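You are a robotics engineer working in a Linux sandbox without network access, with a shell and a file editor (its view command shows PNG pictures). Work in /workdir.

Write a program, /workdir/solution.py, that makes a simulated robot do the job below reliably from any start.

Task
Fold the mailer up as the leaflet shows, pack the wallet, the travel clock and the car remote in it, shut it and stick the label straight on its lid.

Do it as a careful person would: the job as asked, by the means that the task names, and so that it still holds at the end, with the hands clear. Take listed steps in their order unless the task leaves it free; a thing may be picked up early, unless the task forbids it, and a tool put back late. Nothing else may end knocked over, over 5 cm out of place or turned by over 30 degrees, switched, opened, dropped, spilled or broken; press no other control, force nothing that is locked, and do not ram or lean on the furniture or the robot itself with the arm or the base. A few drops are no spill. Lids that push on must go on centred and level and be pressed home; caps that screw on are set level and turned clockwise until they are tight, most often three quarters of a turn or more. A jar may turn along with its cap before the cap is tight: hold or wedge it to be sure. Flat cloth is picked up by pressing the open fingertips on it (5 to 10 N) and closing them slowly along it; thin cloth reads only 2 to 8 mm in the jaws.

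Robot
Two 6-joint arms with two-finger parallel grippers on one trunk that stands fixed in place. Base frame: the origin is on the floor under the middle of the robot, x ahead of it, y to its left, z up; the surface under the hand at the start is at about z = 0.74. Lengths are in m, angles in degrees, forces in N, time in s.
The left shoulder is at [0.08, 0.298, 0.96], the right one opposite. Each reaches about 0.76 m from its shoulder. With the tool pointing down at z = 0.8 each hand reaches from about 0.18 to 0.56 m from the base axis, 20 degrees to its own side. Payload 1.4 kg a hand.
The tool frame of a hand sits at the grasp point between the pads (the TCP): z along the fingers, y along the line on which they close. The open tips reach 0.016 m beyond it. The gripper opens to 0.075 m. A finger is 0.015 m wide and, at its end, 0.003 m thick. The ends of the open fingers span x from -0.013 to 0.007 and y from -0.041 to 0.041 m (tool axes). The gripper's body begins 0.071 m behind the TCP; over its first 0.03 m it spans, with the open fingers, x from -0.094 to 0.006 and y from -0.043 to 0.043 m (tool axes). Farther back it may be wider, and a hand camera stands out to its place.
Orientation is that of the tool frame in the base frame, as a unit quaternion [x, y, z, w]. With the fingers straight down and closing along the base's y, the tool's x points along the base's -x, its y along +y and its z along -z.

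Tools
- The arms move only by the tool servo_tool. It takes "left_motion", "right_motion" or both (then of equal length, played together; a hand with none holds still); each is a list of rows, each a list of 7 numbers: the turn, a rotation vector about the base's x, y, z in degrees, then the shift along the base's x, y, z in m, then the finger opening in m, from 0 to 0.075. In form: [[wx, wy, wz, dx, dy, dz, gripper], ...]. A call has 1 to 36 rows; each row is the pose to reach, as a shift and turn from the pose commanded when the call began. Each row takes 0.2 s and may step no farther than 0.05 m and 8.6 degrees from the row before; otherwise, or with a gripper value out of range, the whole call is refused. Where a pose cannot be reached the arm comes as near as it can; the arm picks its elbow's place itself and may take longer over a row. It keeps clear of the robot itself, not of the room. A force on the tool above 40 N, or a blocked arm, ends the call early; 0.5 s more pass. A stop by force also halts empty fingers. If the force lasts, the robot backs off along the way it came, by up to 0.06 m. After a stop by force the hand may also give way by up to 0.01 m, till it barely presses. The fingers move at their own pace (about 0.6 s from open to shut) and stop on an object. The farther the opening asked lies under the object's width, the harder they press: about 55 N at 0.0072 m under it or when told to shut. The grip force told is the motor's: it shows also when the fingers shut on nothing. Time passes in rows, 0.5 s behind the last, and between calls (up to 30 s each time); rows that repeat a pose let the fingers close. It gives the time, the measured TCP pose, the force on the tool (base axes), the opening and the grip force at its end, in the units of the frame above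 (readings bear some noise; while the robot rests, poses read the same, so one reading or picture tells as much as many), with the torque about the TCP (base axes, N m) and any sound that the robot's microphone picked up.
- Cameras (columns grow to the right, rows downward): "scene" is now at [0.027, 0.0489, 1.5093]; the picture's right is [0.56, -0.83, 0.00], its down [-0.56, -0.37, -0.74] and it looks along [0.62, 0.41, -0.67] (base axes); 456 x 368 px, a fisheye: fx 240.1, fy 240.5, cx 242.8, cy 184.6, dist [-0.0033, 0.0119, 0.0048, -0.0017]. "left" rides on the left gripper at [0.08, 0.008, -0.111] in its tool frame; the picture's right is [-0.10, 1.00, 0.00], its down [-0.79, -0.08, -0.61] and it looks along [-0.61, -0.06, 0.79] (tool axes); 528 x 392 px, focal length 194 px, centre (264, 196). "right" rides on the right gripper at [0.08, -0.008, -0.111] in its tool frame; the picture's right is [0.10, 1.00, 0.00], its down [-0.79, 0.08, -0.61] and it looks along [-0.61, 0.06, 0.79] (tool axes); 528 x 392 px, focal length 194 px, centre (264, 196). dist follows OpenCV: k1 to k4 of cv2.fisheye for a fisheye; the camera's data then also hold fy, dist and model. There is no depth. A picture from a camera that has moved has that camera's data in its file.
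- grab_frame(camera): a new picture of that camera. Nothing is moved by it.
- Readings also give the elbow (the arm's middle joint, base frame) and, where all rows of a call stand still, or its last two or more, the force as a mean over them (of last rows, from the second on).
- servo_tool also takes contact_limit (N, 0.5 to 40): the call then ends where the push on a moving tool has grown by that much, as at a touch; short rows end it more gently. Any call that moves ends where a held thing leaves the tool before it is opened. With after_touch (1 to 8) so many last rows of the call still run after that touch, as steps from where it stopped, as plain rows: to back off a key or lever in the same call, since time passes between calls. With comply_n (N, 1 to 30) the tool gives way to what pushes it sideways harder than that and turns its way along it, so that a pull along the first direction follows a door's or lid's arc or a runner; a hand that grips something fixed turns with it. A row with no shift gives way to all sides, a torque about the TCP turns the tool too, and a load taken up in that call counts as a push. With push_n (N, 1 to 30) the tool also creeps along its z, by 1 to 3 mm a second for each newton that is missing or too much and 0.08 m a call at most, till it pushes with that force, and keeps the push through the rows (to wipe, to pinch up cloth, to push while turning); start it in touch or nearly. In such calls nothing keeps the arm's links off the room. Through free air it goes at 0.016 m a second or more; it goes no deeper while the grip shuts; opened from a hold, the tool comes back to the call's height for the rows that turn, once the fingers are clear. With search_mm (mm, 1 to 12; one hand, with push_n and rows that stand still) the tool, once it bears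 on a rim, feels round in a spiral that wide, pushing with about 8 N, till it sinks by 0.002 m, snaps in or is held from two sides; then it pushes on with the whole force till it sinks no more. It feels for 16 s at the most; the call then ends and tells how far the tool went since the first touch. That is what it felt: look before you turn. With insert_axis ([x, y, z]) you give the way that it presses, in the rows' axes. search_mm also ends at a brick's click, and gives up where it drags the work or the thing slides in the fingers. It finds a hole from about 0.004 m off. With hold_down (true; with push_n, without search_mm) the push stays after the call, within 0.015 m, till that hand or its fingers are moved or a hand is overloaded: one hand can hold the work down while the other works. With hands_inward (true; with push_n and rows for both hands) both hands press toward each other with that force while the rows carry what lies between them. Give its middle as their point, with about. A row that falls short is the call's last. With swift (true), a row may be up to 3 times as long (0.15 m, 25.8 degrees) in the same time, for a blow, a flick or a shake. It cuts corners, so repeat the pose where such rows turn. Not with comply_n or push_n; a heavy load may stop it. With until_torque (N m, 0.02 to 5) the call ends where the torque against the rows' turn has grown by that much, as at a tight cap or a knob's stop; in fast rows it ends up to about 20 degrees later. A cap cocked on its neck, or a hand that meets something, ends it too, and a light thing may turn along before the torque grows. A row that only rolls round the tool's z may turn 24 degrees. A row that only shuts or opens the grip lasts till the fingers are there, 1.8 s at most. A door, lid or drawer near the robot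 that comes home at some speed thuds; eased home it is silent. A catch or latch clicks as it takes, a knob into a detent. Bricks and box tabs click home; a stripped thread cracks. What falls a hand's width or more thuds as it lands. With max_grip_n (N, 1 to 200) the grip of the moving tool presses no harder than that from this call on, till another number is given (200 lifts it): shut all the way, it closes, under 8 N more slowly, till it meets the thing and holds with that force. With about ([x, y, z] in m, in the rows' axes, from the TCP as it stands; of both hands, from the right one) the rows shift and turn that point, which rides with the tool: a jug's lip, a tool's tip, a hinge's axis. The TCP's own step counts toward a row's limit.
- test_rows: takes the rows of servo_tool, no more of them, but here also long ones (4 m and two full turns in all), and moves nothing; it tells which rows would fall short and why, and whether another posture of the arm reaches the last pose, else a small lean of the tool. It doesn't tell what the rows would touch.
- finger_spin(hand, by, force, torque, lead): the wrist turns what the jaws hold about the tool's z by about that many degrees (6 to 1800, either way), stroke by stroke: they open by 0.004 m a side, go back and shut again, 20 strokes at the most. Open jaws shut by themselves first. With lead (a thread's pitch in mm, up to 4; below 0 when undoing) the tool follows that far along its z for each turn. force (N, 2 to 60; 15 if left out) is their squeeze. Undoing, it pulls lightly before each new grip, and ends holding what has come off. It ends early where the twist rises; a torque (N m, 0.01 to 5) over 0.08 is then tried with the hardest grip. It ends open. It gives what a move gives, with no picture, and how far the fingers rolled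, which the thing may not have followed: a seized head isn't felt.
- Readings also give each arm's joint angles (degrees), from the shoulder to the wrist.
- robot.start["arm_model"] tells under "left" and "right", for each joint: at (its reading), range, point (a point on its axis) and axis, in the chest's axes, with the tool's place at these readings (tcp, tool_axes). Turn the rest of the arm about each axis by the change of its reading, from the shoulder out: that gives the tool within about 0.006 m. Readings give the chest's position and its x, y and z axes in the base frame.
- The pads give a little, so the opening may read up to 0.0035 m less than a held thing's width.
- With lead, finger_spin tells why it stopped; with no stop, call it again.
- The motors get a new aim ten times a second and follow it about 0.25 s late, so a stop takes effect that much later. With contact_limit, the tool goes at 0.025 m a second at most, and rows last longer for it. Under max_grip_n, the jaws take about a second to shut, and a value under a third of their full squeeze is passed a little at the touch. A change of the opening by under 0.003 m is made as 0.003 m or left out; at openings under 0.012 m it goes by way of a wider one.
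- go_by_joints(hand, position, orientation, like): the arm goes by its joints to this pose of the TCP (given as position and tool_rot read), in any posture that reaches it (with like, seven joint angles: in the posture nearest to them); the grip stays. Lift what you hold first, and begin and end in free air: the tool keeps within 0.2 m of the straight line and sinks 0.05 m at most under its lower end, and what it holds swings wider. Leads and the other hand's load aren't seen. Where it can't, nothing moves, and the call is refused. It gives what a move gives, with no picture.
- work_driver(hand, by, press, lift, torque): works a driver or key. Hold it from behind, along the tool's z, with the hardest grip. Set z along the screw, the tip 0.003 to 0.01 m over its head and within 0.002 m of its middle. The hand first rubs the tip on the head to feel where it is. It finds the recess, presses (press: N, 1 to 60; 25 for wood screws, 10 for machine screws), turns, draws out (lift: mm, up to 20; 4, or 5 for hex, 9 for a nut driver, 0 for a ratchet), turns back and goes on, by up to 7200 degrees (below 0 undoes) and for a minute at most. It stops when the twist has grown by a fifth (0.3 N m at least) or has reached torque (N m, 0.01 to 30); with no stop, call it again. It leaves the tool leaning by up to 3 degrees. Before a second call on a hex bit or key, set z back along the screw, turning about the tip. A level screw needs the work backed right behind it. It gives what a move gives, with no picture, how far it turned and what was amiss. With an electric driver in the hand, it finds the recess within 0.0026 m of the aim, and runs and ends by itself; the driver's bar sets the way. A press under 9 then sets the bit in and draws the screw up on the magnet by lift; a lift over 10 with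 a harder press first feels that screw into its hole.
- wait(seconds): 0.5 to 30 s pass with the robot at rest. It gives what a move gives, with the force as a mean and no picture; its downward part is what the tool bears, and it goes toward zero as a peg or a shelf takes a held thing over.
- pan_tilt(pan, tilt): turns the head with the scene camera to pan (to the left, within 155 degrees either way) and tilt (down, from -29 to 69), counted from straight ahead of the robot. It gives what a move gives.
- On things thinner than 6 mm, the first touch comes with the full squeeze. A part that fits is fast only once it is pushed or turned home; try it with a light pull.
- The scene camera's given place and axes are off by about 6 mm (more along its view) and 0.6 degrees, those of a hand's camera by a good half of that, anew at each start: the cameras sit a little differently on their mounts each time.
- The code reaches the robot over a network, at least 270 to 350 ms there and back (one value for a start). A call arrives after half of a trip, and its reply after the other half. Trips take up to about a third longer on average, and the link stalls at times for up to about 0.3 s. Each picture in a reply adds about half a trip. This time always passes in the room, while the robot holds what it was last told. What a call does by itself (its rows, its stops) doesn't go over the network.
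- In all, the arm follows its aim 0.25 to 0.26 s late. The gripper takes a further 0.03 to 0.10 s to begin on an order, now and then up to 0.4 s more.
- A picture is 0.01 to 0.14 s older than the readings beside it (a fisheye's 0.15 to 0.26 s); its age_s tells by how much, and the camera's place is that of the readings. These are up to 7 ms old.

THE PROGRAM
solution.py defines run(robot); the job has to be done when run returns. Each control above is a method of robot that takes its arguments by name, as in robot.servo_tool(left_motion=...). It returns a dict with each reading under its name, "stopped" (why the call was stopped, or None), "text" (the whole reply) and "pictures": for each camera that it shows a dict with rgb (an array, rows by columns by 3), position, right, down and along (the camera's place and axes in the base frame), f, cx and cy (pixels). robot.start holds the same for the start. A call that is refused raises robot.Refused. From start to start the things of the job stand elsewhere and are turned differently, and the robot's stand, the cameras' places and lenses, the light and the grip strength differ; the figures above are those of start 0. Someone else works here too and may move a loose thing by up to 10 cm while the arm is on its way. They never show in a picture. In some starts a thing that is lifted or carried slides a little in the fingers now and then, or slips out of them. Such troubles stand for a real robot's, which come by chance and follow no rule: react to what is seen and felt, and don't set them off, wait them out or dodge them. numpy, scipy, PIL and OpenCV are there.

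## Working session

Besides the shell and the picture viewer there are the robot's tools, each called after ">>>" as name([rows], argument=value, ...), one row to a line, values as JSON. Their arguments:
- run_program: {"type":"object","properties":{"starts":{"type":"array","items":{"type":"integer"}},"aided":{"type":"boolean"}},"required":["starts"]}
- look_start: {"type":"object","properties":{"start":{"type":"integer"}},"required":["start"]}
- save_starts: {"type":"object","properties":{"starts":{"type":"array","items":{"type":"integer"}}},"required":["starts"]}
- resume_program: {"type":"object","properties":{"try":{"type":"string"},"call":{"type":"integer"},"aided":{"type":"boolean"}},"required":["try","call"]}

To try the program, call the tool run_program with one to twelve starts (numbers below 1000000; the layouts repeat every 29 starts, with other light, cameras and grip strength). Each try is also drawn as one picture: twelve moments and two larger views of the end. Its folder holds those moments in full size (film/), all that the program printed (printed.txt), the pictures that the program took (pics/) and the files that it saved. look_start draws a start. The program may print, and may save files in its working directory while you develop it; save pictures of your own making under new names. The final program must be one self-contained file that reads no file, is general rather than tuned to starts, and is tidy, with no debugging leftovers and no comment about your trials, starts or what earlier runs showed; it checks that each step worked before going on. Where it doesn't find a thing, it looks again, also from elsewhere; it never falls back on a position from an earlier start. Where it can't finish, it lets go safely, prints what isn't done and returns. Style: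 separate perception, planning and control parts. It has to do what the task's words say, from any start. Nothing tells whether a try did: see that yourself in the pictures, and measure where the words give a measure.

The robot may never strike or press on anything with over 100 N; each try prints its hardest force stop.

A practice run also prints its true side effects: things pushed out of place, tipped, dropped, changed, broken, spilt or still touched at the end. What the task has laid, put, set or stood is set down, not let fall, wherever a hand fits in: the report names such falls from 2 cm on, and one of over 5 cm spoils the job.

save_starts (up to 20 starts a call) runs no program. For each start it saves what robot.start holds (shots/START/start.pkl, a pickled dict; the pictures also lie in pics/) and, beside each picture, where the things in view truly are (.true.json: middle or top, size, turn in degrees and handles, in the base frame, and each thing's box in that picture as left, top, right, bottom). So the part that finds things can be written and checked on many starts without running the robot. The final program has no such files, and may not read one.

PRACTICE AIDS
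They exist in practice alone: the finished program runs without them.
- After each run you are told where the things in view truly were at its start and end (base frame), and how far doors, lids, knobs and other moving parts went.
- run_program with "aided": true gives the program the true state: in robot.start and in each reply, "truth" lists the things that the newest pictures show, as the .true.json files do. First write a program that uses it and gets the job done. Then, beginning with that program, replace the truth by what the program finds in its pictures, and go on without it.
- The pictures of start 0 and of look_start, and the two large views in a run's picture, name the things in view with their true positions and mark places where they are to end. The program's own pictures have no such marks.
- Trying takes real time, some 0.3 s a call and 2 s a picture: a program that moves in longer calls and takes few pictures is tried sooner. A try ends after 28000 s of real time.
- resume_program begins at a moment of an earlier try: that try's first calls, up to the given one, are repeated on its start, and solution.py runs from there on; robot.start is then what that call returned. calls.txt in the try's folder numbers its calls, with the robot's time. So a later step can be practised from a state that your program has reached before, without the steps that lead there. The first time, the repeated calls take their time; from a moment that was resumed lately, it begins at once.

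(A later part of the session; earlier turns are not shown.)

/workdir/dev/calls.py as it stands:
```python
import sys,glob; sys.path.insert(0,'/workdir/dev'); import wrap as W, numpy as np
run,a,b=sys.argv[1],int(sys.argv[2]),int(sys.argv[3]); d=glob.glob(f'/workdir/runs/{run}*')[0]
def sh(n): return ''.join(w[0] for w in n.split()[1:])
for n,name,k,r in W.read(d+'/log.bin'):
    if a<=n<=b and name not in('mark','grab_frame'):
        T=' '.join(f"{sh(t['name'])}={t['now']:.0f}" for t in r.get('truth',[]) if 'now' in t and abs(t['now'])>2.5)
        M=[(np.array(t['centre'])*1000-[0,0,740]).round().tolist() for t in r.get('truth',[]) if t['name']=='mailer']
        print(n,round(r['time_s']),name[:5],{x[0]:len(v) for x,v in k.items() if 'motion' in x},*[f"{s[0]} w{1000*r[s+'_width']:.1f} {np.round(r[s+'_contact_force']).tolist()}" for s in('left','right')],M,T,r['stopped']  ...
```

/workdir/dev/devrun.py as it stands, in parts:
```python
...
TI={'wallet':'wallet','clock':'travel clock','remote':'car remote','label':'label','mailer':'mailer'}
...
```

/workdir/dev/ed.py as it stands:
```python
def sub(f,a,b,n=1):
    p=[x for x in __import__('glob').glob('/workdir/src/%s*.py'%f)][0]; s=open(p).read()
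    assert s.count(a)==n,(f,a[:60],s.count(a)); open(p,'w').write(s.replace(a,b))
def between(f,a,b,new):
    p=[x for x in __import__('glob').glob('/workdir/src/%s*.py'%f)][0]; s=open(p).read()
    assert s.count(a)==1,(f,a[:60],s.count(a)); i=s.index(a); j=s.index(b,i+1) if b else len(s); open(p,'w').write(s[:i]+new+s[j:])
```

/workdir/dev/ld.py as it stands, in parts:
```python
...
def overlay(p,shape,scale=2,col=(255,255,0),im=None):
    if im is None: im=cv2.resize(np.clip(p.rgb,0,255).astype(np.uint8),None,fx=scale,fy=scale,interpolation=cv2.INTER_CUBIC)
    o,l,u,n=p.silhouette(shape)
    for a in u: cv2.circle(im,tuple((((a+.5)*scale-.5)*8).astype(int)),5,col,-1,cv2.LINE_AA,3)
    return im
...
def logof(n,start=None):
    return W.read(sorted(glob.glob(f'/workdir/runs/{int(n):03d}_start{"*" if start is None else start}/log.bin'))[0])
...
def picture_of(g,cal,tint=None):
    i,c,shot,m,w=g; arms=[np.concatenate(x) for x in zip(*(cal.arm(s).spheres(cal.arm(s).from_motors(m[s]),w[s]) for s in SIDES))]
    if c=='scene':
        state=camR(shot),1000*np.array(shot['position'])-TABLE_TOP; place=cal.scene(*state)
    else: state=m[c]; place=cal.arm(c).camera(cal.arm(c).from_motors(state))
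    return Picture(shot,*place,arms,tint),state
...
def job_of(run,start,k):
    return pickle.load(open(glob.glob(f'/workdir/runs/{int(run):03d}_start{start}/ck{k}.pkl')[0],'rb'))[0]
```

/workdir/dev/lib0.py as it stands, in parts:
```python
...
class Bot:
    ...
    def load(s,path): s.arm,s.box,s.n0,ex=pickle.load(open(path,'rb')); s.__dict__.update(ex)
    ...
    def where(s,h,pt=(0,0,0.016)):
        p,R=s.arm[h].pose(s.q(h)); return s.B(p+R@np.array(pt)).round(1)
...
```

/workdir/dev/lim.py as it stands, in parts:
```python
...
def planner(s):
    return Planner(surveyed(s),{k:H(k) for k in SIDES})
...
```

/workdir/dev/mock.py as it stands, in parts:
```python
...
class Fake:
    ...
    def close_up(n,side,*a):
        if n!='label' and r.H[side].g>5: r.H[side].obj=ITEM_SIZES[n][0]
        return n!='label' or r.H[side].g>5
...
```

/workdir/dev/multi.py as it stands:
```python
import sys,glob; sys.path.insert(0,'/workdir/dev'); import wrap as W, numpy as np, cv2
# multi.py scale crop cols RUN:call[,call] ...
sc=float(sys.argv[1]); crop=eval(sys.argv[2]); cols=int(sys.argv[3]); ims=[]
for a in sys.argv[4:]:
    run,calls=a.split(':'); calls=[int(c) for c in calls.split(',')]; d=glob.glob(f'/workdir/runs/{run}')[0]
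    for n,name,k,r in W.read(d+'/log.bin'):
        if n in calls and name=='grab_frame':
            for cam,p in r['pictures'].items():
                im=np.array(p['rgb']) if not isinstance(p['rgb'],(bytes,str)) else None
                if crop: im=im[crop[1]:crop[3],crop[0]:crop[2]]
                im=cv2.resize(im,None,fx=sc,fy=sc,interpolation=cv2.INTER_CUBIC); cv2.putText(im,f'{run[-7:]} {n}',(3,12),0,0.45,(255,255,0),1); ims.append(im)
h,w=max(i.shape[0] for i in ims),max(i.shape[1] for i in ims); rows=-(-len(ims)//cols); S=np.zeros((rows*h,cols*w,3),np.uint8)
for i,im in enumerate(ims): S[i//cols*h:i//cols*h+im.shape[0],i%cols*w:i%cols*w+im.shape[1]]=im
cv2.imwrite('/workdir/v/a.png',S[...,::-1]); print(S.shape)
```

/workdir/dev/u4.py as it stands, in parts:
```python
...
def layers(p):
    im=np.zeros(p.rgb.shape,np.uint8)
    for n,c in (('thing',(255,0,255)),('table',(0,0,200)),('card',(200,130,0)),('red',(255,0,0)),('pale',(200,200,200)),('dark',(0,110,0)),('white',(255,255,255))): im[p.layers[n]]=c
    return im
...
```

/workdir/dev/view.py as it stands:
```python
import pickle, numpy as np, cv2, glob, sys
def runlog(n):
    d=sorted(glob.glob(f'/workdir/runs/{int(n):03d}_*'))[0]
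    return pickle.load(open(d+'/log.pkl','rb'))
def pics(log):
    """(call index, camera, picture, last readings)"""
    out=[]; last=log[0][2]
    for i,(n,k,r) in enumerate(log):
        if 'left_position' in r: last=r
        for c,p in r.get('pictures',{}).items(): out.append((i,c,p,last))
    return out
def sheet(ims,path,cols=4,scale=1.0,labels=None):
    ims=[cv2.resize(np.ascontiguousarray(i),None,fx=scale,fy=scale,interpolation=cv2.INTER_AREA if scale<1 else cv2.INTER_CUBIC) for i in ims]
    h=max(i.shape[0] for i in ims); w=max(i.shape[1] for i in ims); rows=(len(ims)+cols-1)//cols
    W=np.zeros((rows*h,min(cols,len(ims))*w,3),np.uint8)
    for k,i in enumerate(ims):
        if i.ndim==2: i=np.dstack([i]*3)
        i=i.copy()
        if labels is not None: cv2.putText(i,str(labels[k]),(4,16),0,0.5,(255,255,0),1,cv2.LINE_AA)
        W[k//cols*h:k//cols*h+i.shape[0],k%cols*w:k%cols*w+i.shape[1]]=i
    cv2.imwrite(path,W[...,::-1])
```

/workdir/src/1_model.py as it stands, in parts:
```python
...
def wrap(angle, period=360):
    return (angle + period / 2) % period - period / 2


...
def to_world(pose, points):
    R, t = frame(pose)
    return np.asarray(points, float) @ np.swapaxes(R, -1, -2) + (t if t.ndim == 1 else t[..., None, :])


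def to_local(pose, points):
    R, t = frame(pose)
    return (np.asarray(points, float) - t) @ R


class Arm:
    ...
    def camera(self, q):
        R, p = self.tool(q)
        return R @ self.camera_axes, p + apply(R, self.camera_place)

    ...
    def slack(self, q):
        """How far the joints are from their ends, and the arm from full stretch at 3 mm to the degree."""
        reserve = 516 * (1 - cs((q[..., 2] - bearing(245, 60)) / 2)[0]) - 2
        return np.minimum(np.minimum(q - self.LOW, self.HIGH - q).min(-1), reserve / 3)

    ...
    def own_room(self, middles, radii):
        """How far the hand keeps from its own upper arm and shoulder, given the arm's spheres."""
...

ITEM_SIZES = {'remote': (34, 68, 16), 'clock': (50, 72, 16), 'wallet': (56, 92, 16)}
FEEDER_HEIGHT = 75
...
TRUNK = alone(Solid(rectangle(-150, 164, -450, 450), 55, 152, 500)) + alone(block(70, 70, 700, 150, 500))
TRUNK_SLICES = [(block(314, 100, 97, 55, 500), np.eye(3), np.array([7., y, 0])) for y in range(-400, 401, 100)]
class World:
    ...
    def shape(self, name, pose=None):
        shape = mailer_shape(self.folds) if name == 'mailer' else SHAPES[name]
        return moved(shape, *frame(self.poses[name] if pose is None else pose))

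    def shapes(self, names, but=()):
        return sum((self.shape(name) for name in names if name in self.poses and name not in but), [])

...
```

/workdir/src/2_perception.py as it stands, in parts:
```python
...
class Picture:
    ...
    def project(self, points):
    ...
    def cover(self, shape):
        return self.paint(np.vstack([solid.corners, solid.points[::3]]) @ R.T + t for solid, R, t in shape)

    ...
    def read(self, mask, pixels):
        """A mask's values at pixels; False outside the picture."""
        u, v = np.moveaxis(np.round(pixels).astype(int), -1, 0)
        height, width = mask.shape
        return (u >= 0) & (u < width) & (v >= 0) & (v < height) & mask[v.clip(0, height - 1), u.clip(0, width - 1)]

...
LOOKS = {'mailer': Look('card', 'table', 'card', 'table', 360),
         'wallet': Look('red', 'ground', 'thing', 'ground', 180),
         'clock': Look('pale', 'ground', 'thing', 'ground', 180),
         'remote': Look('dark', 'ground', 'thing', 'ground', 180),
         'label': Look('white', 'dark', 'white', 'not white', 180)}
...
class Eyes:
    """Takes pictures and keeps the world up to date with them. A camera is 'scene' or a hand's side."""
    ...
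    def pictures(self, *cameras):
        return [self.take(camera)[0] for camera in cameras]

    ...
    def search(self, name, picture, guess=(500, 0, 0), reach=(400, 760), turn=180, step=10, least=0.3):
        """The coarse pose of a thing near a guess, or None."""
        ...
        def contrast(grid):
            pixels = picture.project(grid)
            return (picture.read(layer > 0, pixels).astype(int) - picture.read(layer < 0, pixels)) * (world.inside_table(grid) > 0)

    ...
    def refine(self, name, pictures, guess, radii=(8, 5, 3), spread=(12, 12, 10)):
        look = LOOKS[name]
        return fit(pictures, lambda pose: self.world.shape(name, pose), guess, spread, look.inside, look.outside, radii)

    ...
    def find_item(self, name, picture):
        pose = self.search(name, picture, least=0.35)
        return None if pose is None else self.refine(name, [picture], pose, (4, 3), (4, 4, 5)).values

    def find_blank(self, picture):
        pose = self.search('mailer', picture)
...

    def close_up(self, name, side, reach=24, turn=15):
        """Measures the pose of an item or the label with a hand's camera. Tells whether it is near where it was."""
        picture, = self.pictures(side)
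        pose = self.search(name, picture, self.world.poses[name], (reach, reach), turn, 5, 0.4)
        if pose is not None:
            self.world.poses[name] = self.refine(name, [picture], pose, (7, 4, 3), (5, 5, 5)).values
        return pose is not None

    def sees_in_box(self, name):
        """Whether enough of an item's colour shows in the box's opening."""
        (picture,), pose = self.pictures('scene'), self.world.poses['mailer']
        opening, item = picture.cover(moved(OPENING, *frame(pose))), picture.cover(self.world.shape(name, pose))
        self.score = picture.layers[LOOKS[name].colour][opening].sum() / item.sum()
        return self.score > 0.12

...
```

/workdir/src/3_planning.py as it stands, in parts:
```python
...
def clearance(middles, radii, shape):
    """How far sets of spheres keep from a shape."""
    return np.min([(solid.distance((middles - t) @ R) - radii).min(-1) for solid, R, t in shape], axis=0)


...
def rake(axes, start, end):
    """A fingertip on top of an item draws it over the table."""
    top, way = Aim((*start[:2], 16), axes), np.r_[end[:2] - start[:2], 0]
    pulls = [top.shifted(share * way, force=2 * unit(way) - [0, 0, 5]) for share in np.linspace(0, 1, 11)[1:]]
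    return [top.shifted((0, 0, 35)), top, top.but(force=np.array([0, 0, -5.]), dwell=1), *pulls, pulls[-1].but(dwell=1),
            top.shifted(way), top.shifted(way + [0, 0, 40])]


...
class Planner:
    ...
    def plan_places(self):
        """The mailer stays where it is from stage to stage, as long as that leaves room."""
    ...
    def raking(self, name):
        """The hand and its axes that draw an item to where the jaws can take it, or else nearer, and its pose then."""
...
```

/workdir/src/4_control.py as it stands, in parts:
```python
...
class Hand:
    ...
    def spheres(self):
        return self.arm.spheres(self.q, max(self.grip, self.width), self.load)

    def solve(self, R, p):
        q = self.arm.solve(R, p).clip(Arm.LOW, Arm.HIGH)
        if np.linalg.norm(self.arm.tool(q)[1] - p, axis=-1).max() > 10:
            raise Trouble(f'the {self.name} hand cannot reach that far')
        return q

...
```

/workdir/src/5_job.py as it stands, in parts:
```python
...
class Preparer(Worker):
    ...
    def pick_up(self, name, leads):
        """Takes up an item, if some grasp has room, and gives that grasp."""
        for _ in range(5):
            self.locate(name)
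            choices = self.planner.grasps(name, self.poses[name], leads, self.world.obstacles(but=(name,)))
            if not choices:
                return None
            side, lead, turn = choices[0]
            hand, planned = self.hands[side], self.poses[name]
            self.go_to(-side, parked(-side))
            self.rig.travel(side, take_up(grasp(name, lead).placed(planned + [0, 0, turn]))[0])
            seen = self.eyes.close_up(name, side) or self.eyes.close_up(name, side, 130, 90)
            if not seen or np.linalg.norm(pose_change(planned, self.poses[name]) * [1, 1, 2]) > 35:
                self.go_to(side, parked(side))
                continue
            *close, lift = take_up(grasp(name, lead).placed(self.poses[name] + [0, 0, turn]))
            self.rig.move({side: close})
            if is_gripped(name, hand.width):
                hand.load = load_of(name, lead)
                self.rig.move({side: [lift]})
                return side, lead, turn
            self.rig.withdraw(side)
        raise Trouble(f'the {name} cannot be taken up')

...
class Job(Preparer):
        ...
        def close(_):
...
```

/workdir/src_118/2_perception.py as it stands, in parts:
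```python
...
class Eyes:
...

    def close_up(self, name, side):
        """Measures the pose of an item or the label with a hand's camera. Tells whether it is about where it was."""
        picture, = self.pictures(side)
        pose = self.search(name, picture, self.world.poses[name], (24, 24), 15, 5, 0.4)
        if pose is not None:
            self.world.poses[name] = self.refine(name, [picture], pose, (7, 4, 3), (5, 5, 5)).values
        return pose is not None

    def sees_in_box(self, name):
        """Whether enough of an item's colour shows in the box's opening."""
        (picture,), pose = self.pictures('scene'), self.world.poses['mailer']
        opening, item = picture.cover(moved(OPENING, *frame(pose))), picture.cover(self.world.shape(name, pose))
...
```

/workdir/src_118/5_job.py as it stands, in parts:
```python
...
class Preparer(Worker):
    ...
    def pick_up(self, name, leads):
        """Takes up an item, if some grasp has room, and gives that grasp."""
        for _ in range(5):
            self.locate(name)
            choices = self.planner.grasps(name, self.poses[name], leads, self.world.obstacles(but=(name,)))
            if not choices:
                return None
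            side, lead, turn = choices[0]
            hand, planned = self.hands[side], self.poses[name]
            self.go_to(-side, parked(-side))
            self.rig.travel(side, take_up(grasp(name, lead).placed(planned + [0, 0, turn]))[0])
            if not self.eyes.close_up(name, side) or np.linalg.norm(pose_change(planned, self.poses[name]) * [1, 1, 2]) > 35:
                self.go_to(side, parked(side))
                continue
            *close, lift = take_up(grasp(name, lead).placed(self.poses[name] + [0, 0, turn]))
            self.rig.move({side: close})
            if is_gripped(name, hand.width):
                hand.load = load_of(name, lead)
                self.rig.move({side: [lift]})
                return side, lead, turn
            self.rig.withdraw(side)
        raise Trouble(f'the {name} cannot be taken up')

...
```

```bash
cd /workdir; cat > dev/c3.py <<'EOF'
from ld import *
D=pickle.load(open('/workdir/dev/close.pkl','rb')); TI={'remote':'car remote','clock':'travel clock','wallet':'wallet'}
def tp(T,n,G):
    t=T.get(TI[n])
    p=np.array([1000*t['centre'][0],1000*t['centre'][1],t['yaw']-90]); a,b=G
    return np.r_[to_world(a,to_local(b,p*[1,1,0]))[:2],p[2]+a[2]-b[2]]
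want=[tuple(map(int,a.split(':'))) for a in sys.argv[1:]]; ims=[]
for run,start,name,g,cal,world,tints,T,G,txt in D:
    if (run,start,g[0]) not in want: continue
    P=tp(T,name,G); p,_=picture_of(g,cal,tints.get(g[1])); E=Eyes(None,world); world.poses.setdefault('label',world.poses['feeder'])
    f=E.search(name,p,P+[5,-4,4],(24,24),15,5,-1); r=E.refine(name,[p],f,(7,4,3),(5,5,5))
    print(run,start,'search',to_local(P,f*[1,1,0]).round(1),'refine',to_local(P,r.values*[1,1,0]).round(1),round(r.share,2),r.count)
    im=overlay(p,world.shape(name,r.values),4); im=overlay(p,world.shape(name,f),4,(255,0,0),im); im=overlay(p,world.shape(name,P),4,(0,255,0),im)
    u,v=(4*p.project(np.r_[P[:2],8])).astype(int); im=np.pad(im,((250,250),(250,250),(0,0))); ims.append(im[v:v+500,u+50:u+450])
cv2.imwrite('/workdir/v/a.png',np.vstack([np.hstack(ims[:4]),np.hstack(ims[4:8])])[...,::-1])
EOF
cd dev; python c3.py 115:11:328 115:8:347 118:1:371 124:25:357 124:37:381 117:13:65 117:13:367 124:26:373
```

```text
115 11 search [ -1.6 -11.9   0. ] refine [ -2.6 -13.9   0. ] 0.45 34
115 8 search [  3.5 -20.3   0. ] refine [  1.5 -14.2   0. ] 0.39 30
117 13 search [  1.9 -14.    0. ] refine [  4.9 -10.3   0. ] 0.42 32
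117 13 search [ -2.5 -13.9   0. ] refine [ -2.5 -12.5   0. ] 0.55 42
118 1 search [  0.  -13.5   0. ] refine [ -0.3 -15.2   0. ] 0.66 50
124 25 search [  2.2 -14.4   0. ] refine [  0.8 -12.1   0. ] 0.41 31
124 26 search [ -3.1 -17.3   0. ] refine [ -2.9 -12.6   0. ] 0.58 44
124 37 search [  4.7 -16.9   0. ] refine [  2.  -18.2   0. ] 0.43 33
```

View /workdir/v/a.png

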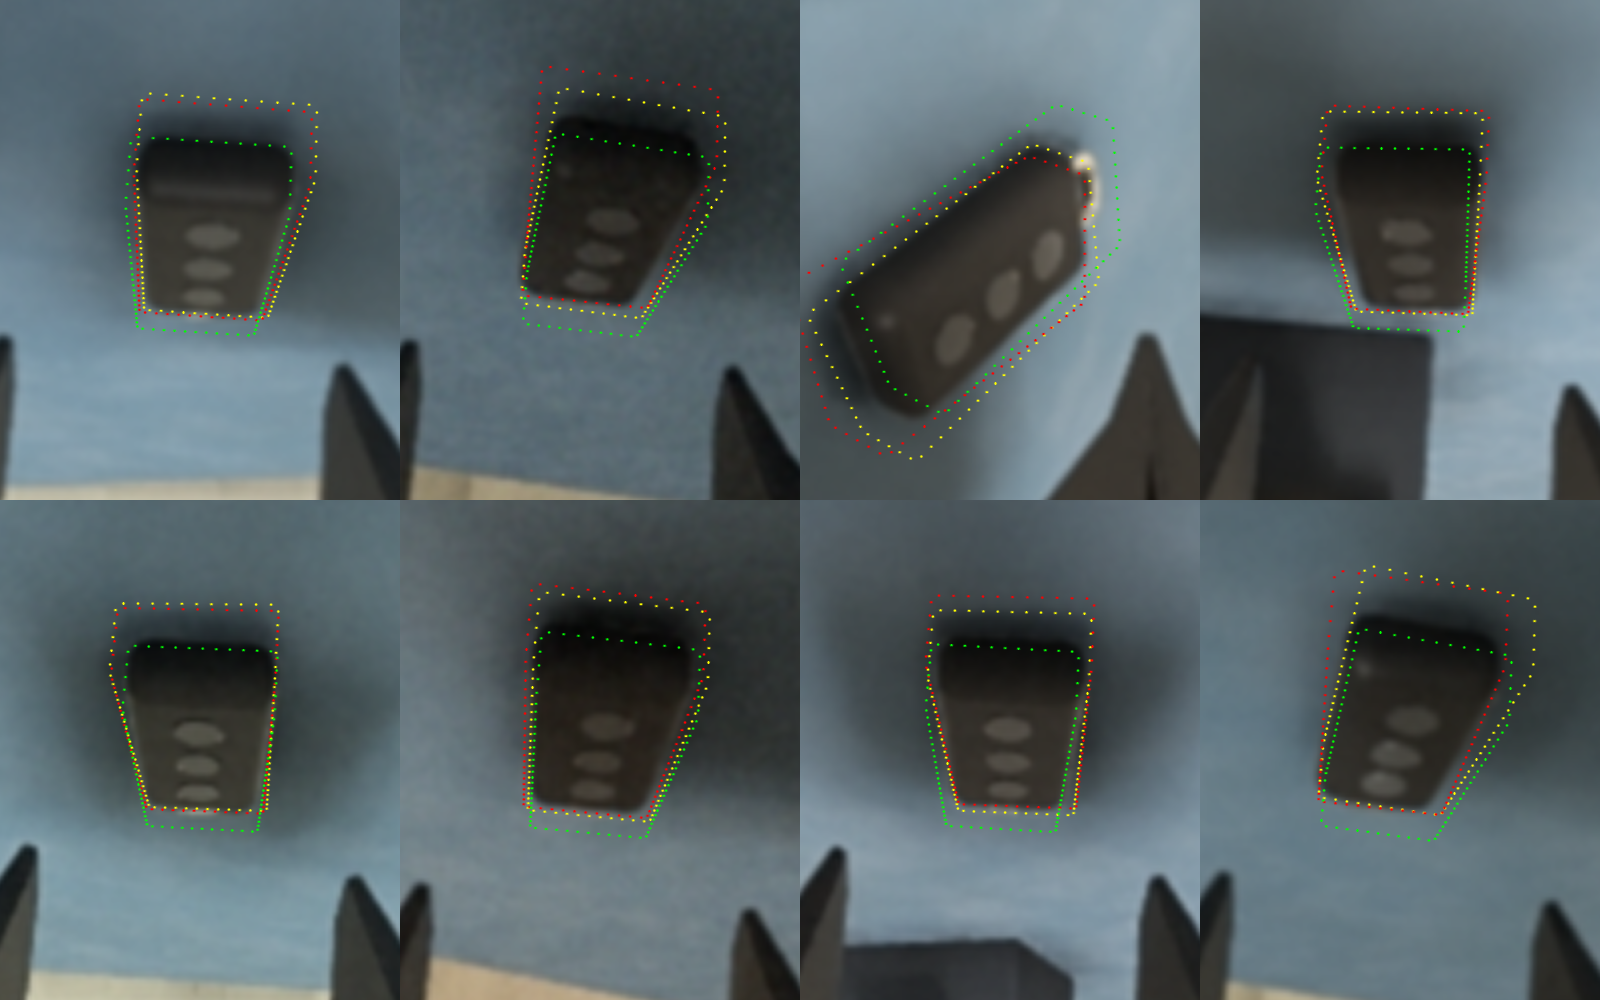

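```bash
cd /workdir; grep -h "in box remote True" runs/1{15,17,18,24}_*/dev.txt | awk '{$1="";$2="";print}' | cut -c1-90 | head -40; cat > dev/c4.py <<'EOF'
from ld import *
D=pickle.load(open('/workdir/dev/close.pkl','rb')); TI={'remote':'car remote','clock':'travel clock','wallet':'wallet'}
def tp(T,n,G):
    t=T.get(TI[n])
    if not t: return None
    p=np.array([1000*t['centre'][0],1000*t['centre'][1],t['yaw']-90]); a,b=G
    return np.r_[to_world(a,to_local(b,p*[1,1,0]))[:2],p[2]+a[2]-b[2]]
res={}; last=None
for run,start,name,g,cal,world,tints,T,G,txt in D:
    P=tp(T,name,G)
    if P is None or last==(run,start,name,tuple(P.round())) or '1052' in txt: continue
    last=(run,start,name,tuple(P.round()))
    if name=='remote': P=np.r_[to_world(P,[0,-5,0])[:2],P[2]]
    p,_=picture_of(g,cal,tints.get(g[1])); E=Eyes(None,world); world.poses.setdefault('label',world.poses['feeder'])
    p.layers['any']=p.layers['thing']|p.layers['ground']
    keep=LOOKS[name]; LOOKS[name]=keep._replace(colour='thing'); f=E.search(name,p,P+[5,-4,4],(24,24),15,5,-1); out=[]
    toward=np.sign(to_local(P,p.origin)[1])
    for outside,radii in (('ground',(7,4,3)),('any',(7,4,3)),('any',(10,7,4,3))):
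        LOOKS[name]=keep._replace(outside=outside)
        r=E.refine(name,[p],f,radii,(5,5,5)); e=to_local(P,r.values*[1,1,0]); out+=[e[0],e[1]*toward,wrap(r.values[2]-P[2],180)]
    LOOKS[name]=keep; res.setdefault(name,[]).append(out)
for n,a in res.items(): print(n,len(a)); print(np.percentile(np.array(a),[0,5,25,50,75,95,100],axis=0).round(1))
EOF
cd dev; python c4.py
```

```text
  in box remote True 0.27 [39.9 8.7 11. ] -89 tilt 0 [0.743, 0.759]
  in box remote True 0.33 [39.2 8.3 11. ] -90 tilt 0 [0.743, 0.759]
  in box remote True 0.32 [43. 8. 11.] -90 tilt 0 [0.743, 0.759]
  in box remote True 0.28 [35.4 9.8 11. ] 87 tilt 0 [0.743, 0.759]
  in box remote True 0.32 [39. -0. 11.] -90 tilt 0 [0.743, 0.759]
  in box remote True 0.34 [41.2 8.3 11. ] 89 tilt 0 [0.743, 0.759]
  in box remote True 0.32 [38.3 8.7 11. ] -89 tilt 0 [0.743, 0.759]
  in box remote True 0.32 [37. 10. 11.] -90 tilt 0 [0.743, 0.759]
  in box remote True 0.32 [39. 1.7 11. ] 89 tilt 0 [0.743, 0.759]
  in box remote True 0.29 [39. -0. 11.] -90 tilt 0 [0.743, 0.759]
  in box remote True 0.37 [38. 2. 11.] 89 tilt 0 [0.743, 0.759]
  in box remote True 0.44 [37. 3. 11.] -90 tilt 0 [0.743, 0.759]
  in box remote True 0.28 [37. 8. 11.] -90 tilt 0 [0.743, 0.759]
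  in box remote True 0.3 [37.2 9.4 11. ] 89 tilt 0 [0.743, 0.759]
  in box remote True 0.35 [38. 1. 11.] -89 tilt 0 [0.743, 0.759]
  in box remote True 0.3 [38. 8. 11.] -90 tilt 0 [0.743, 0.759]
  in box remote True 0.32 [39. -1. 11.] -89 tilt 0 [0.743, 0.759]
  in box remote True 0.21 [41. -1.7 11. ] -90 tilt 0 [0.743, 0.759]
  in box remote True 0.3 [41. 1. 11.] -90 tilt 0 [0.743, 0.759]
  in box remote True 0.35 [40. 2. 11.] -90 tilt 0 [0.743, 0.759]
  in box remote True 0.37 [40.9 5.7 11. ] -90 tilt 0 [0.743, 0.759]
  in box remote True 0.28 [37. 8. 11.] -90 tilt 0 [0.743, 0.759]
  in box remote True 0.32 [39. 9. 11.] -90 tilt 0 [0.743, 0.759]
  in box remote True 0.32 [39. 8. 11.] 89 tilt 0 [0.743, 0.759]
  in box remote True 0.33 [40. 2. 11.] -90 tilt 0 [0.743, 0.759]
  in box remote True 0.2 [38.9 6.7 11. ] -90 tilt 0 [0.743, 0.759]
  in box remote True 0.31 [38. 1.3 11. ] 89 tilt 0 [0.743, 0.759]
  in box remote True 0.27 [40. 2.3 11. ] -90 tilt 0 [0.743, 0.759]
  in box remote True 0.31 [39. 1. 11.] -90 tilt 0 [0.743, 0.759]
  in box remote True 0.2 [39. 1. 11.] -90 tilt 0 [0.743, 0.759]
remote 80
[[-39.  -74.  -16.  -39.  -74.  -16.  -39.  -74.  -16. ]
 [ -2.9  -5.9  -4.   -2.8  -6.7  -4.5  -2.8  -8.5  -3.9]
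 [ -1.1  -3.2  -0.6  -1.3  -4.5  -1.3  -1.2  -5.5  -1.4]
 [  0.3   2.3   0.1  -0.1   0.2   0.6  -0.   -1.6   0.3]
 [  1.6   4.7   2.    1.3   3.9   3.7   1.5   2.1   3.1]
 [  2.5   8.8   4.2   3.6   8.2   5.1   3.7   4.9   5.1]
 [  5.4  10.1   5.4   6.6   9.    7.    5.5   7.5   7. ]]
clock 48
[[ -3.9  -8.2  -1.1  -3.8 -11.1  -1.5  -3.8 -14.   -1.5]
 [ -2.9  -6.   -0.9  -2.9  -8.   -1.   -2.9  -8.5  -1. ]
 [ -2.   -4.5  -0.6  -2.   -4.9  -0.7  -2.   -5.5  -0.6]
 [ -0.3  -1.9  -0.1  -0.   -2.9  -0.1  -0.1  -3.6  -0.1]
 [  1.3  -0.6   0.4   1.3  -1.5   0.4   1.3  -1.7   0.4]
 [  2.8   1.4   0.9   2.8   1.1   0.7   2.8  -0.2   0.7]
 [  3.1   2.2   2.2   3.1   2.2   0.9   3.1   2.2   0.9]]
wallet 52
[[-4.7 -6.3 -1.5 -4.7 -6.3 -1.4 -4.7 -6.3 -5.8]
 [-3.5 -5.  -1.2 -3.5 -5.  -1.  -3.4 -5.  -0.9]
 [-0.9 -2.8 -0.6 -0.8 -2.9 -0.5 -0.8 -2.8 -0.4]
 [ 0.7 -1.6 -0.2  0.6 -1.6 -0.1  0.5 -1.8 -0.1]
 [ 1.4 -0.3  0.1  1.8 -0.5  0.1  1.5 -0.5  0.1]
 [ 2.7  2.6  0.4  2.8  2.4  0.4  2.7  2.4  0.5]
 [ 3.   3.9  0.7  3.   3.1  1.1  3.   3.   3.6]]
```

```bash
cd /workdir; cp -r src src_124; cat > /tmp/e1.py <<'EOF'
exec(open('/workdir/dev/ed.py').read())
between(2,"    def search(self, name","        def contrast(grid):",'''    def search(self, name, picture, guess=(500, 0, 0), reach=(400, 760), turn=180, step=10, least=0.3, glossy=False):
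        """The coarse pose of a thing near a guess, or None. An item that is taken for glossy may have any colour."""
        world, look, pose = self.world, LOOKS[name], np.array(guess, float)
        if name in ITEM_SIZES:
            others = world.shapes(('feeder', 'label', *(ITEM_SIZES if glossy else ())), but=(name,)) + world.leaflet + TRUNK_SLICES
            layer = np.where(picture.layers['thing' if glossy else look.colour] & ~picture.cover(others), 1, -1)
        else:
            layer = picture.layers[look.colour].astype(int) - picture.layers[look.ground]

''')
EOF
cat dev/ed.py; python /tmp/e1.py; sed -n 349,366p src/2_perception.py
cat > dev/i6.py <<'EOF'
from ld import *
D=pickle.load(open('/workdir/dev/items.pkl','rb')); res=[]
for name,g,cal,world,tint,tr,m in D[int(sys.argv[1])::int(sys.argv[2])]:
    world.poses['label']=world.poses['feeder']; p,_=picture_of(g,cal,tint); E=Eyes(None,world)
    if len(tr)<3 or any(P[3]>9 for P in tr.values()): continue
    for n in ('wallet','clock'):
        world.poses[n]=E.find_item(n,p) 
        if world.poses[n] is None: world.poses[n]=tr[n][:3]
    n='remote'; P=tr[n]; cov=p.cover(world.shape(n,P[:3]))
    f=E.search(n,p,least=-1,glossy=True); e=np.linalg.norm(f[:2]-P[:2]); s=E.score
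    p.layers['thing']=p.layers['thing']&~(cv2.dilate(np.uint8(cov),np.ones((9,9)))>0)
    f2=E.search(n,p,least=-1,glossy=True); res.append((s,e,E.score))
    if e>25 or s<0.5 or E.score>0.33: print(name,g[0],n,P.round(),f's {s:.2f} e {e:.0f} F {E.score:.2f}',f2.round())
a=np.array(res); print(len(a),np.percentile(a[:,0],[0,5,50]),np.percentile(a[:,2],[50,95,100]))
EOF
cd dev; time python i6.py 0 2
```

```text
def sub(f,a,b,n=1):
    p=[x for x in __import__('glob').glob('/workdir/src/%s*.py'%f)][0]; s=open(p).read()
    assert s.count(a)==n,(f,a[:60],s.count(a)); open(p,'w').write(s.replace(a,b))
def between(f,a,b,new):
    p=[x for x in __import__('glob').glob('/workdir/src/%s*.py'%f)][0]; s=open(p).read()
    assert s.count(a)==1,(f,a[:60],s.count(a)); i=s.index(a); j=s.index(b,i+1) if b else len(s); open(p,'w').write(s[:i]+new+s[j:])
    def search(self, name, picture, guess=(500, 0, 0), reach=(400, 760), turn=180, step=10, least=0.3, glossy=False):
        """The coarse pose of a thing near a guess, or None. An item that is taken for glossy may have any colour."""
        world, look, pose = self.world, LOOKS[name], np.array(guess, float)
        if name in ITEM_SIZES:
            others = world.shapes(('feeder', 'label', *(ITEM_SIZES if glossy else ())), but=(name,)) + world.leaflet + TRUNK_SLICES
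            layer = np.where(picture.layers['thing' if glossy else look.colour] & ~picture.cover(others), 1, -1)
        else:
            layer = picture.layers[look.colour].astype(int) - picture.layers[look.ground]

        def contrast(grid):
            pixels = picture.project(grid)
            return (picture.read(layer > 0, pixels).astype(int) - picture.read(layer < 0, pixels)) * (world.inside_table(grid) > 0)

        shape, turn = world.shape(name, (0, 0, 0)), min(turn, look.period / 2)
        _, pose = match(picture, contrast, shape, pose, np.array(reach), pose[2] + np.arange(-turn, turn + 1, step))
        self.score, pose = match(picture, contrast, shape, pose, np.array([40, 40]), pose[2] + step * np.arange(-1, 1.1, 0.25))
        return pose if self.score > least else None

117_start10 201 remote [ 628. -186.   34.    8.] s 0.42 e 21 F 0.32 [492.  91. -62.]
117_start10 210 remote [ 628. -186.   34.    8.] s 0.49 e 18 F 0.28 [ 480. -206.  -62.]
118_start1 101 remote [ 521. -299.  -89.    8.] s 0.49 e 11 F 0.25 [599. 146.  40.]
118_start1 292 remote [ 521. -299.  -89.    8.] s 0.50 e 11 F 0.27 [ 540. -142.  -35.]
78 [0.42 0.5  0.6 ] [0.26 0.31 0.32]
real	0m11.604s
user	0m10.857s
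sys	0m0.944s
```

```bash
cd /workdir; cat > /tmp/e2.py <<'EOF'
exec(open('/workdir/dev/ed.py').read())
sub(2,'''        pose = self.search(name, picture, least=0.35)
''','''        pose = self.search(name, picture, least=0.35)
        if pose is None and set(ITEM_SIZES) - set(self.world.poses) == {name}:      # the last one is told by its shape
            pose = self.search(name, picture, least=0.42, glossy=True)
''')
between(2,"    def close_up(self","    def sees_in_box",'''    def close_up(self, name, side):
        """Measures the pose of an item or the label with a hand's camera. Tells whether it is near where it was."""
        (picture,), known = self.pictures(side), self.world.poses[name]
        pose = self.search(name, picture, known, (24, 24), 15, 5, 0.4, glossy=True)
        if pose is None and name in ITEM_SIZES:
            pose = self.search(name, picture, known, (130, 130), 90, 5, 0.4)
        if pose is not None:
            self.world.poses[name] = self.refine(name, [picture], pose, (7, 4, 3), (5, 5, 5)).values
        return pose is not None

''')
sub(5,"            seen = self.eyes.close_up(name, side) or self.eyes.close_up(name, side, 130, 90)\n            if not seen or np","            if not self.eyes.close_up(name, side) or np")
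sub(1,"ITEM_SIZES = {'remote': (34, 68, 16), 'clock': (50, 72, 16), 'wallet': (56, 92, 16)}","ITEM_SIZES = {'wallet': (56, 92, 16), 'clock': (50, 72, 16), 'remote': (34, 68, 16)}")
EOF
python /tmp/e2.py; python dev/calls.py 124_start15 61 80 | cut -c1-220; sed -n 1,40p runs/118_start15/dev.txt | cut -c1-200; python dev/multi.py 1.5 None 3 124_start15:62,67,71
```

```text
66 132 servo {'l': 15} l w75.1 [-0.0, 1.0, 1.0] r w75.1 [-1.0, -0.0, 0.0] [[346.0, 7.0, 1.0]]  
68 137 servo {'l': 17} l w0.0 [0.0, 0.0, 7.0] r w75.1 [0.0, -0.0, 0.0] [[346.0, 7.0, 1.0]]  
69 141 servo {'l': 13} l w14.0 [1.0, -0.0, -2.0] r w75.1 [0.0, -0.0, -0.0] [[346.0, 7.0, 1.0]]  
70 145 servo {'l': 15} l w75.1 [0.0, 0.0, -1.0] r w75.1 [1.0, -0.0, 0.0] [[346.0, 7.0, 1.0]]  
72 149 servo {'l': 15} l w0.0 [0.0, 1.0, 0.0] r w75.1 [1.0, 0.0, 0.0] [[346.0, 7.0, 1.0]]  
73 152 servo {'r': 9} l w0.0 [0.0, 0.0, 1.0] r w75.1 [-0.0, 0.0, -2.0] [[346.0, 7.0, 1.0]]  
74 155 servo {'l': 13} l w14.0 [-4.0, 0.0, -2.0] r w75.1 [-0.0, 0.0, -0.0] [[346.0, 7.0, 1.0]]  
75 157 servo {'r': 5} l w14.0 [0.0, 0.0, -0.0] r w75.1 [1.0, 0.0, 1.0] [[346.0, 7.0, 1.0]]  
76 158 go_by {} l w14.0 [-1.0, -0.0, -1.0] r w75.1 [0.0, 1.0, 0.0] [[346.0, 7.0, 1.0]]  
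77 162 servo {'l': 14} l w74.5 [1.0, 1.0, 0.0] r w75.1 [-1.0, 1.0, -0.0] [[346.0, 7.0, 1.0]]  
78 163 go_by {} l w74.5 [-1.0, -2.0, -1.0] r w75.1 [-0.0, 0.0, 1.0] [[346.0, 7.0, 1.0]]  
  2     2 == 0 find the things
  8    14 == 1 measure the arms
 61   112 cal [0.2 1.  0.8 2.6 1.1 2.  1.  0.9 1.6 0.7 0.8 2.  1.3 1.5 1.1 2.1 3.1 0.2] [ 0.   0.2 -0.4  2.4  1.1 -0.4 -0.4 -0.1  0.   5.4 -1.5 -0.8 -0.1 -0.8  0.   5.8  2.2 -2.7  0.1  0.4  0.1  0.5  
 61   112 gauge [-2.6 -0.5  0.2]
 61   112 == 2 lay the blank straight
 63   112 > put_aside wallet
 66   126 close wallet True 0.8 scene err [-0.6  0.7  0.6] err [-1.2 -1.1 -0.3]
 68   134 > carry wallet -1 [235. 203.   9.] w 48.9
 72   145 > put_aside wallet
 75   150 close wallet True 0.8 scene err [-1.   1.2  0. ] err [-1.4 -0.9 -0.7]
 77   157 > carry wallet -1 [233. 203.   9.] w 48.9
 81   168 > put_aside wallet
 84   173 close wallet True 0.81 scene err [-1.7  1.   0.5] err [-1.4 -0.9 -0.3]
 86   180 > carry wallet -1 [230. 203.   9.] w 48.9
 90   191 > put_aside wallet
 91   191 > raking wallet
 93   197 close wallet True 0.6 scene err [-0.8  1.2 -1. ] err [ 0.1  0.1 -1.3]
 98   212 close wallet True 0.78 scene err [-0.3  1.7  0.4] err [0.5 2.7 0.3]
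100   219 > carry wallet -1 [426. 432.   7.] w 49.1
104   232 > drag_stroke [343.   7. -93.] [395.  55. -98.]
112   254 look [] [398.  56. -98.] moved [3. 1. 0.] true  | est  | err [1.2 0.7 0.1]  sh 0.96 0.1s 
112   254 places (0, 90) {'prise': (395, 55, -98), 'front': (395, 55, -98), 'back': (395, 55, -98), 'walls': (395, 75, -74), 'right': (380, 75, -82), 'left': (380, 15, -98), 'pack': (425, 35, -90), 's
112   254 == 3 raise the inner walls
128   286 look [] [398.  56. -98.] moved [-1. -1. -0.] true  | est  | err [-0.4  0.4  0.1]  sh 0.96 0.1s 
139   324 look ['right inner'] [398.  56. -98.] moved [ 0. -0. -0.] true ri=47 | est  | err [0.6 0.5 0.2]  sh 0.95 0.1s 
150   363 look ['left inner'] [398.  56. -98.] moved [-1. -1. -0.] true ri=47 li=47 | est  | err [0.7 0.6 0.1]  sh 0.95 0.1s 
150   363 == 4 break the long creases
166   394 look [] [398.  56. -98.] moved [-1. -1. -0.] true ri=47 li=47 | est  | err [0.8 0.5 0. ]  sh 0.95 0.1s 
181   445 look ['front'] [400.  56. -98.] moved [ 1. -0. -0.] true ri=72 li=54 | est fr=36 | err [ 0.4  1.8 -0. ]  sh 0.84 0.1s 
196   500 look ['back'] [400.  57. -98.] moved [-0. -1.  0.] true ri=72 li=54 | est fr=36 ba=28 | err [0.8 2.4 0.1]  sh 0.84 0.1s 
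206   526 look [] [395.  74. -74.] moved [ 0. -1.  0.] true ri=72 li=54 | est fr=36 ba=28 | err [1.1 2.2 0.3]  sh 0.86 0.1s 
206   526 == 5 raise the long walls
209   546    trim [0.5] > [0.5] F 1.3>1.3 ri=72 rbe=-4 li=18 > ri=72 rbe=-4 li=18
215   566 look ['back'] [394.  74. -73.] moved [-2. -2.  1.] true ri=72 li=54 | est fr=36 ba=81 li=6 | err [ 0.1  1.3 -0.4]  sh 0.76 0.2s 
221   588    trim [8.8] > [5.1] F 3.5>8.0 rfe=-5 ri=72 lfe=-5 fr=138 ba=81 li=7 > rfe=-12 ri=72 lfe=-12 fr=142 ba=81 li=7
227   603 look ['front'] [397.  76. -74.] moved [ 3.  1. -1.] true ri=72 li=54 | est fr=85 ba=80 li=7 | err [-0.8  1.  -0.4]  sh 0.78 0.2s 
232   614 look [] [395.  77. -74.] moved [-1.  0.  0.] true ri=53 li=54 | est fr=85 ba=80 li=8 | err [ 1.1 -0.2 -0. ]  sh 0.88 0.1s 
232   614 == 6 build the right side
248   645 look [] [395.  77. -74.] moved [-1.  0.  0.] true ri=53 li=54 | est fr=84 ba=80 li=7 | err [ 0.3  0.6 -0.1]  sh 0.89 0.1s 
257   669 look [] [380.  75. -82.] moved [ 0. -0.  0.] true ri=53 fr=90 li=54 ba=79 li=7 | est  | err [-0.2  0.9  0.3]  sh 0.77 0.1s 
(588, 2376, 3)
```

View /workdir/v/a.png

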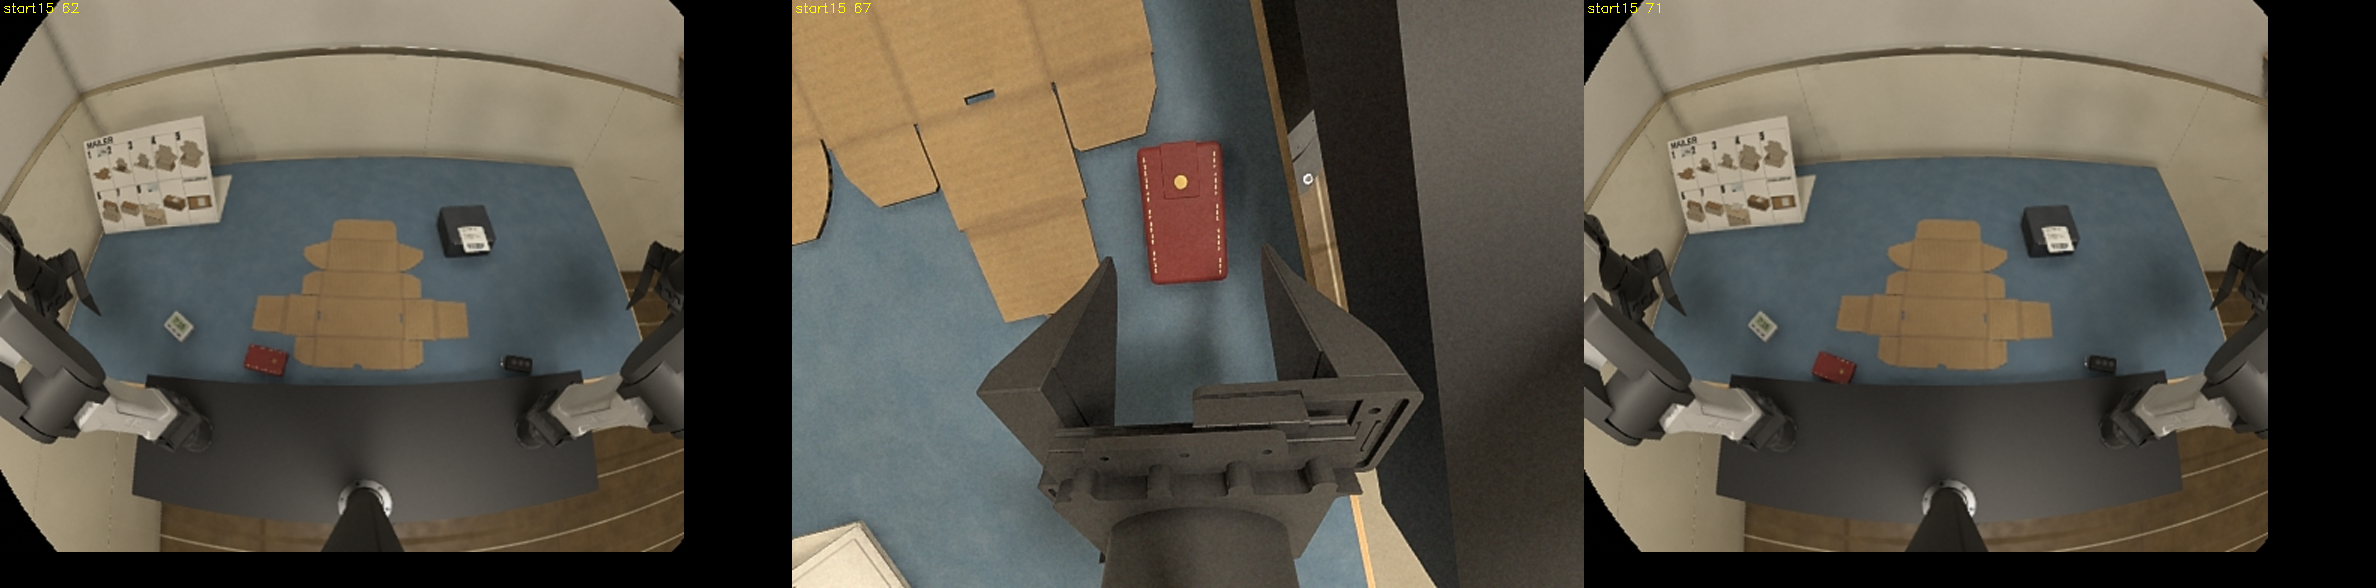

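```bash
cd /workdir; cat > dev/n1.py <<'EOF'
from ld import *
log=logof(124,15)
for i,n,k,r in log:
    if n!='mark' and 62<=i<=73:
        T={t['name']:t for t in r.get('truth',[])}
        print(i,n,round(r.get('time_s',0),1),T.get('wallet',{}).get('centre'),T.get('wallet',{}).get('yaw'),r.get('left_position'),r.get('left_width'),r.get('stopped'),[ (a,r[a]) for a in r if 'reach' in a])
        if i in (68,): print(np.array(k['left_motion']).round(3))
job=job_of(124,15,2); job.planner.plan_places(); w=job.world; P=job.planner
print(w.table, w.poses)
w.poses['wallet']=np.array([220,246,-10.+0]); 
for yaw in (-15,):
    w.poses['wallet'][2]=T['wallet']['yaw']-90
    side,axes,end=P.raking('wallet'); print(side,axes.round(2),end)
    arm=job.hands[side].arm
    for a in rake(axes,w.poses['wallet'],end)[:2]:
        q=arm.solve(*a.tool); m,r=arm.spheres(q,a.grip)
        d=np.array([clearance(m[i:i+1],r[i:i+1],TRUNK) for i in range(len(r))]); o=np.argsort(d)[:4]
        print(q.round(),'trunk',[(int(i),d[i].round(),m[i].round(),r[i]) for i in o],'own',arm.own_room(m,r).round(),'slack',arm.slack(q).round(1))
EOF
cd dev; python n1.py; grep -n "trunk\|TRUNK" *.py | head -20
```

```text
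62 grab_frame 0 [0.241, 0.212, 0.748] -102.0 None None None []
63 grab_frame 0 [0.241, 0.212, 0.748] -102.0 None None None []
64 grab_frame 0 [0.241, 0.212, 0.748] -102.0 None None None []
65 grab_frame 0 [0.241, 0.212, 0.748] -102.0 None None None []
66 servo_tool 132.2 [0.241, 0.212, 0.748] -102.0 [0.2426, 0.2405, 0.8234] 0.0751 None []
67 grab_frame 0 [0.241, 0.212, 0.748] -102.0 None None None []
68 servo_tool 137.4 [0.22, 0.247, 0.748] -107.0 [0.2338, 0.2013, 0.7707] 0.0 None []
[[ 0.12 -0.26 -1.32  0.   -0.    0.    0.07]
 [ 0.12 -0.26 -1.32  0.   -0.    0.    0.07]
 [ 0.12 -0.26 -1.32  0.   -0.    0.    0.07]
 [-0.03  0.   -0.93 -0.   -0.01 -0.01  0.07]
 [-0.04 -0.   -0.92 -0.   -0.01 -0.02  0.07]
 [-0.06 -0.   -0.92 -0.   -0.01 -0.03  0.07]
 [-0.08 -0.   -0.92 -0.   -0.02 -0.04  0.07]
 [-0.1  -0.01 -0.93 -0.01 -0.02 -0.04  0.07]
 [-0.12 -0.01 -0.93 -0.01 -0.03 -0.05  0.07]
 [-0.12 -0.01 -0.93 -0.01 -0.03 -0.06  0.07]
 [-0.13 -0.01 -0.93 -0.01 -0.03 -0.06  0.07]
 [-0.14 -0.01 -0.93 -0.01 -0.03 -0.06  0.07]
 [-0.14 -0.01 -0.93 -0.01 -0.03 -0.06  0.07]
 [-0.14 -0.01 -0.93 -0.01 -0.03 -0.06  0.  ]
 [-0.14 -0.01 -0.93 -0.01 -0.03 -0.06  0.  ]
 [-0.14 -0.01 -0.93 -0.01 -0.03 -0.06  0.  ]
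 [-0.14 -0.01 -0.93 -0.01 -0.03 -0.06  0.  ]]
69 servo_tool 141.0 [0.22, 0.246, 0.748] -108.0 [0.241, 0.2331, 0.8338] 0.014 None []
70 servo_tool 144.9 [0.22, 0.246, 0.748] -108.0 [0.2008, 0.4973, 1.0211] 0.0751 None []
71 grab_frame 0 [0.22, 0.246, 0.748] -108.0 None None None []
72 servo_tool 149.2 [0.22, 0.246, 0.748] -108.0 [0.2265, 0.2506, 0.811] 0.0 None [('left hand out of reach, approached as far as the arm can', "row 12 (row 12: the arm would meet the robot's body; short by 0.009 m and 1.0 degrees)")]
73 servo_tool 151.8 [0.22, 0.246, 0.748] -108.0 [0.2266, 0.2508, 0.8109] 0.0 None []
[[ 165.63  822.98]
 [ 181.09 -733.54]
 [ 884.91 -726.55]
 [ 869.45  829.97]] {'mailer': array([343.52,   6.36, -92.87]), 'label': array([ 507.51, -266.98,  -84.97]), 'feeder': array([ 507.51, -266.98,  -84.97]), 'remote': array([ 223.12, -343.53,  -14.08]), 'clock': array([314.03, 446.3 , -34.62]), 'wallet': array([240.33, 212.04, -11.13])}
-1 [[-0.12 -0.99  0.  ]
 [-0.99  0.12  0.  ]
 [ 0.    0.   -1.  ]] [ 242.35  312.34 -198.  ]
[ -3.  -7. 156.  32.  -0. -87.] trunk [(30, np.float64(10.0), array([193., 254., 140.]), np.float64(19.0)), (27, np.float64(13.0), array([196., 279., 140.]), np.float64(19.0)), (24, np.float64(16.0), array([199., 304., 140.]), np.float64(19.0)), (21, np.float64(18.0), array([201., 329., 140.]), np.float64(19.0))] own 66.0 slack 19.4
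[ -3.   3. 159.  19.  -0. -87.] trunk [(30, np.float64(10.0), array([193., 254., 105.]), np.float64(19.0)), (27, np.float64(13.0), array([196., 279., 105.]), np.float64(19.0)), (24, np.float64(16.0), array([199., 304., 105.]), np.float64(19.0)), (21, np.float64(18.0), array([201., 329., 105.]), np.float64(19.0))] own 66.0 slack 15.8
ear.py:15:    room=np.min([room_for(AR[s],aim.for_side(s).placed(pose),TRUNK) for s in SIDES],0)
i1.py:14:            rgb=np.clip(p.rgb,0,255).astype(np.uint8); lay=np.zeros_like(rgb); lay[p.layers['dark']]=(255,0,0); lay[p.layers['ground']]=(0,0,255); lay[...,1]=255*p.cover(TRUNK)//2
l2.py:11:    print(pose,[round(float(pl.room(RIGHT,placed(lay_label(p)+leave_label(p),RIGHT,np.array(pose,float)),TRUNK))) for p in P])
n1.py:17:        d=np.array([clearance(m[i:i+1],r[i:i+1],TRUNK) for i in range(len(r))]); o=np.argsort(d)[:4]
n1.py:18:        print(q.round(),'trunk',[(int(i),d[i].round(),m[i].round(),r[i]) for i in o],'own',arm.own_room(m,r).round(),'slack',arm.slack(q).round(1))
u6.py:7:    for side,a in S[n].waypoints: room=np.minimum(room,room_for(arms[side],a.placed(G),TRUNK))
u7.py:8:        for side in SIDES: room=np.minimum(room,room_for(arms[side],on_inner_wall(ang,lead,press=5*(t!=0),tilt=t,shift=(0,slide*t,0)).for_side(side).placed(G),TRUNK))
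```

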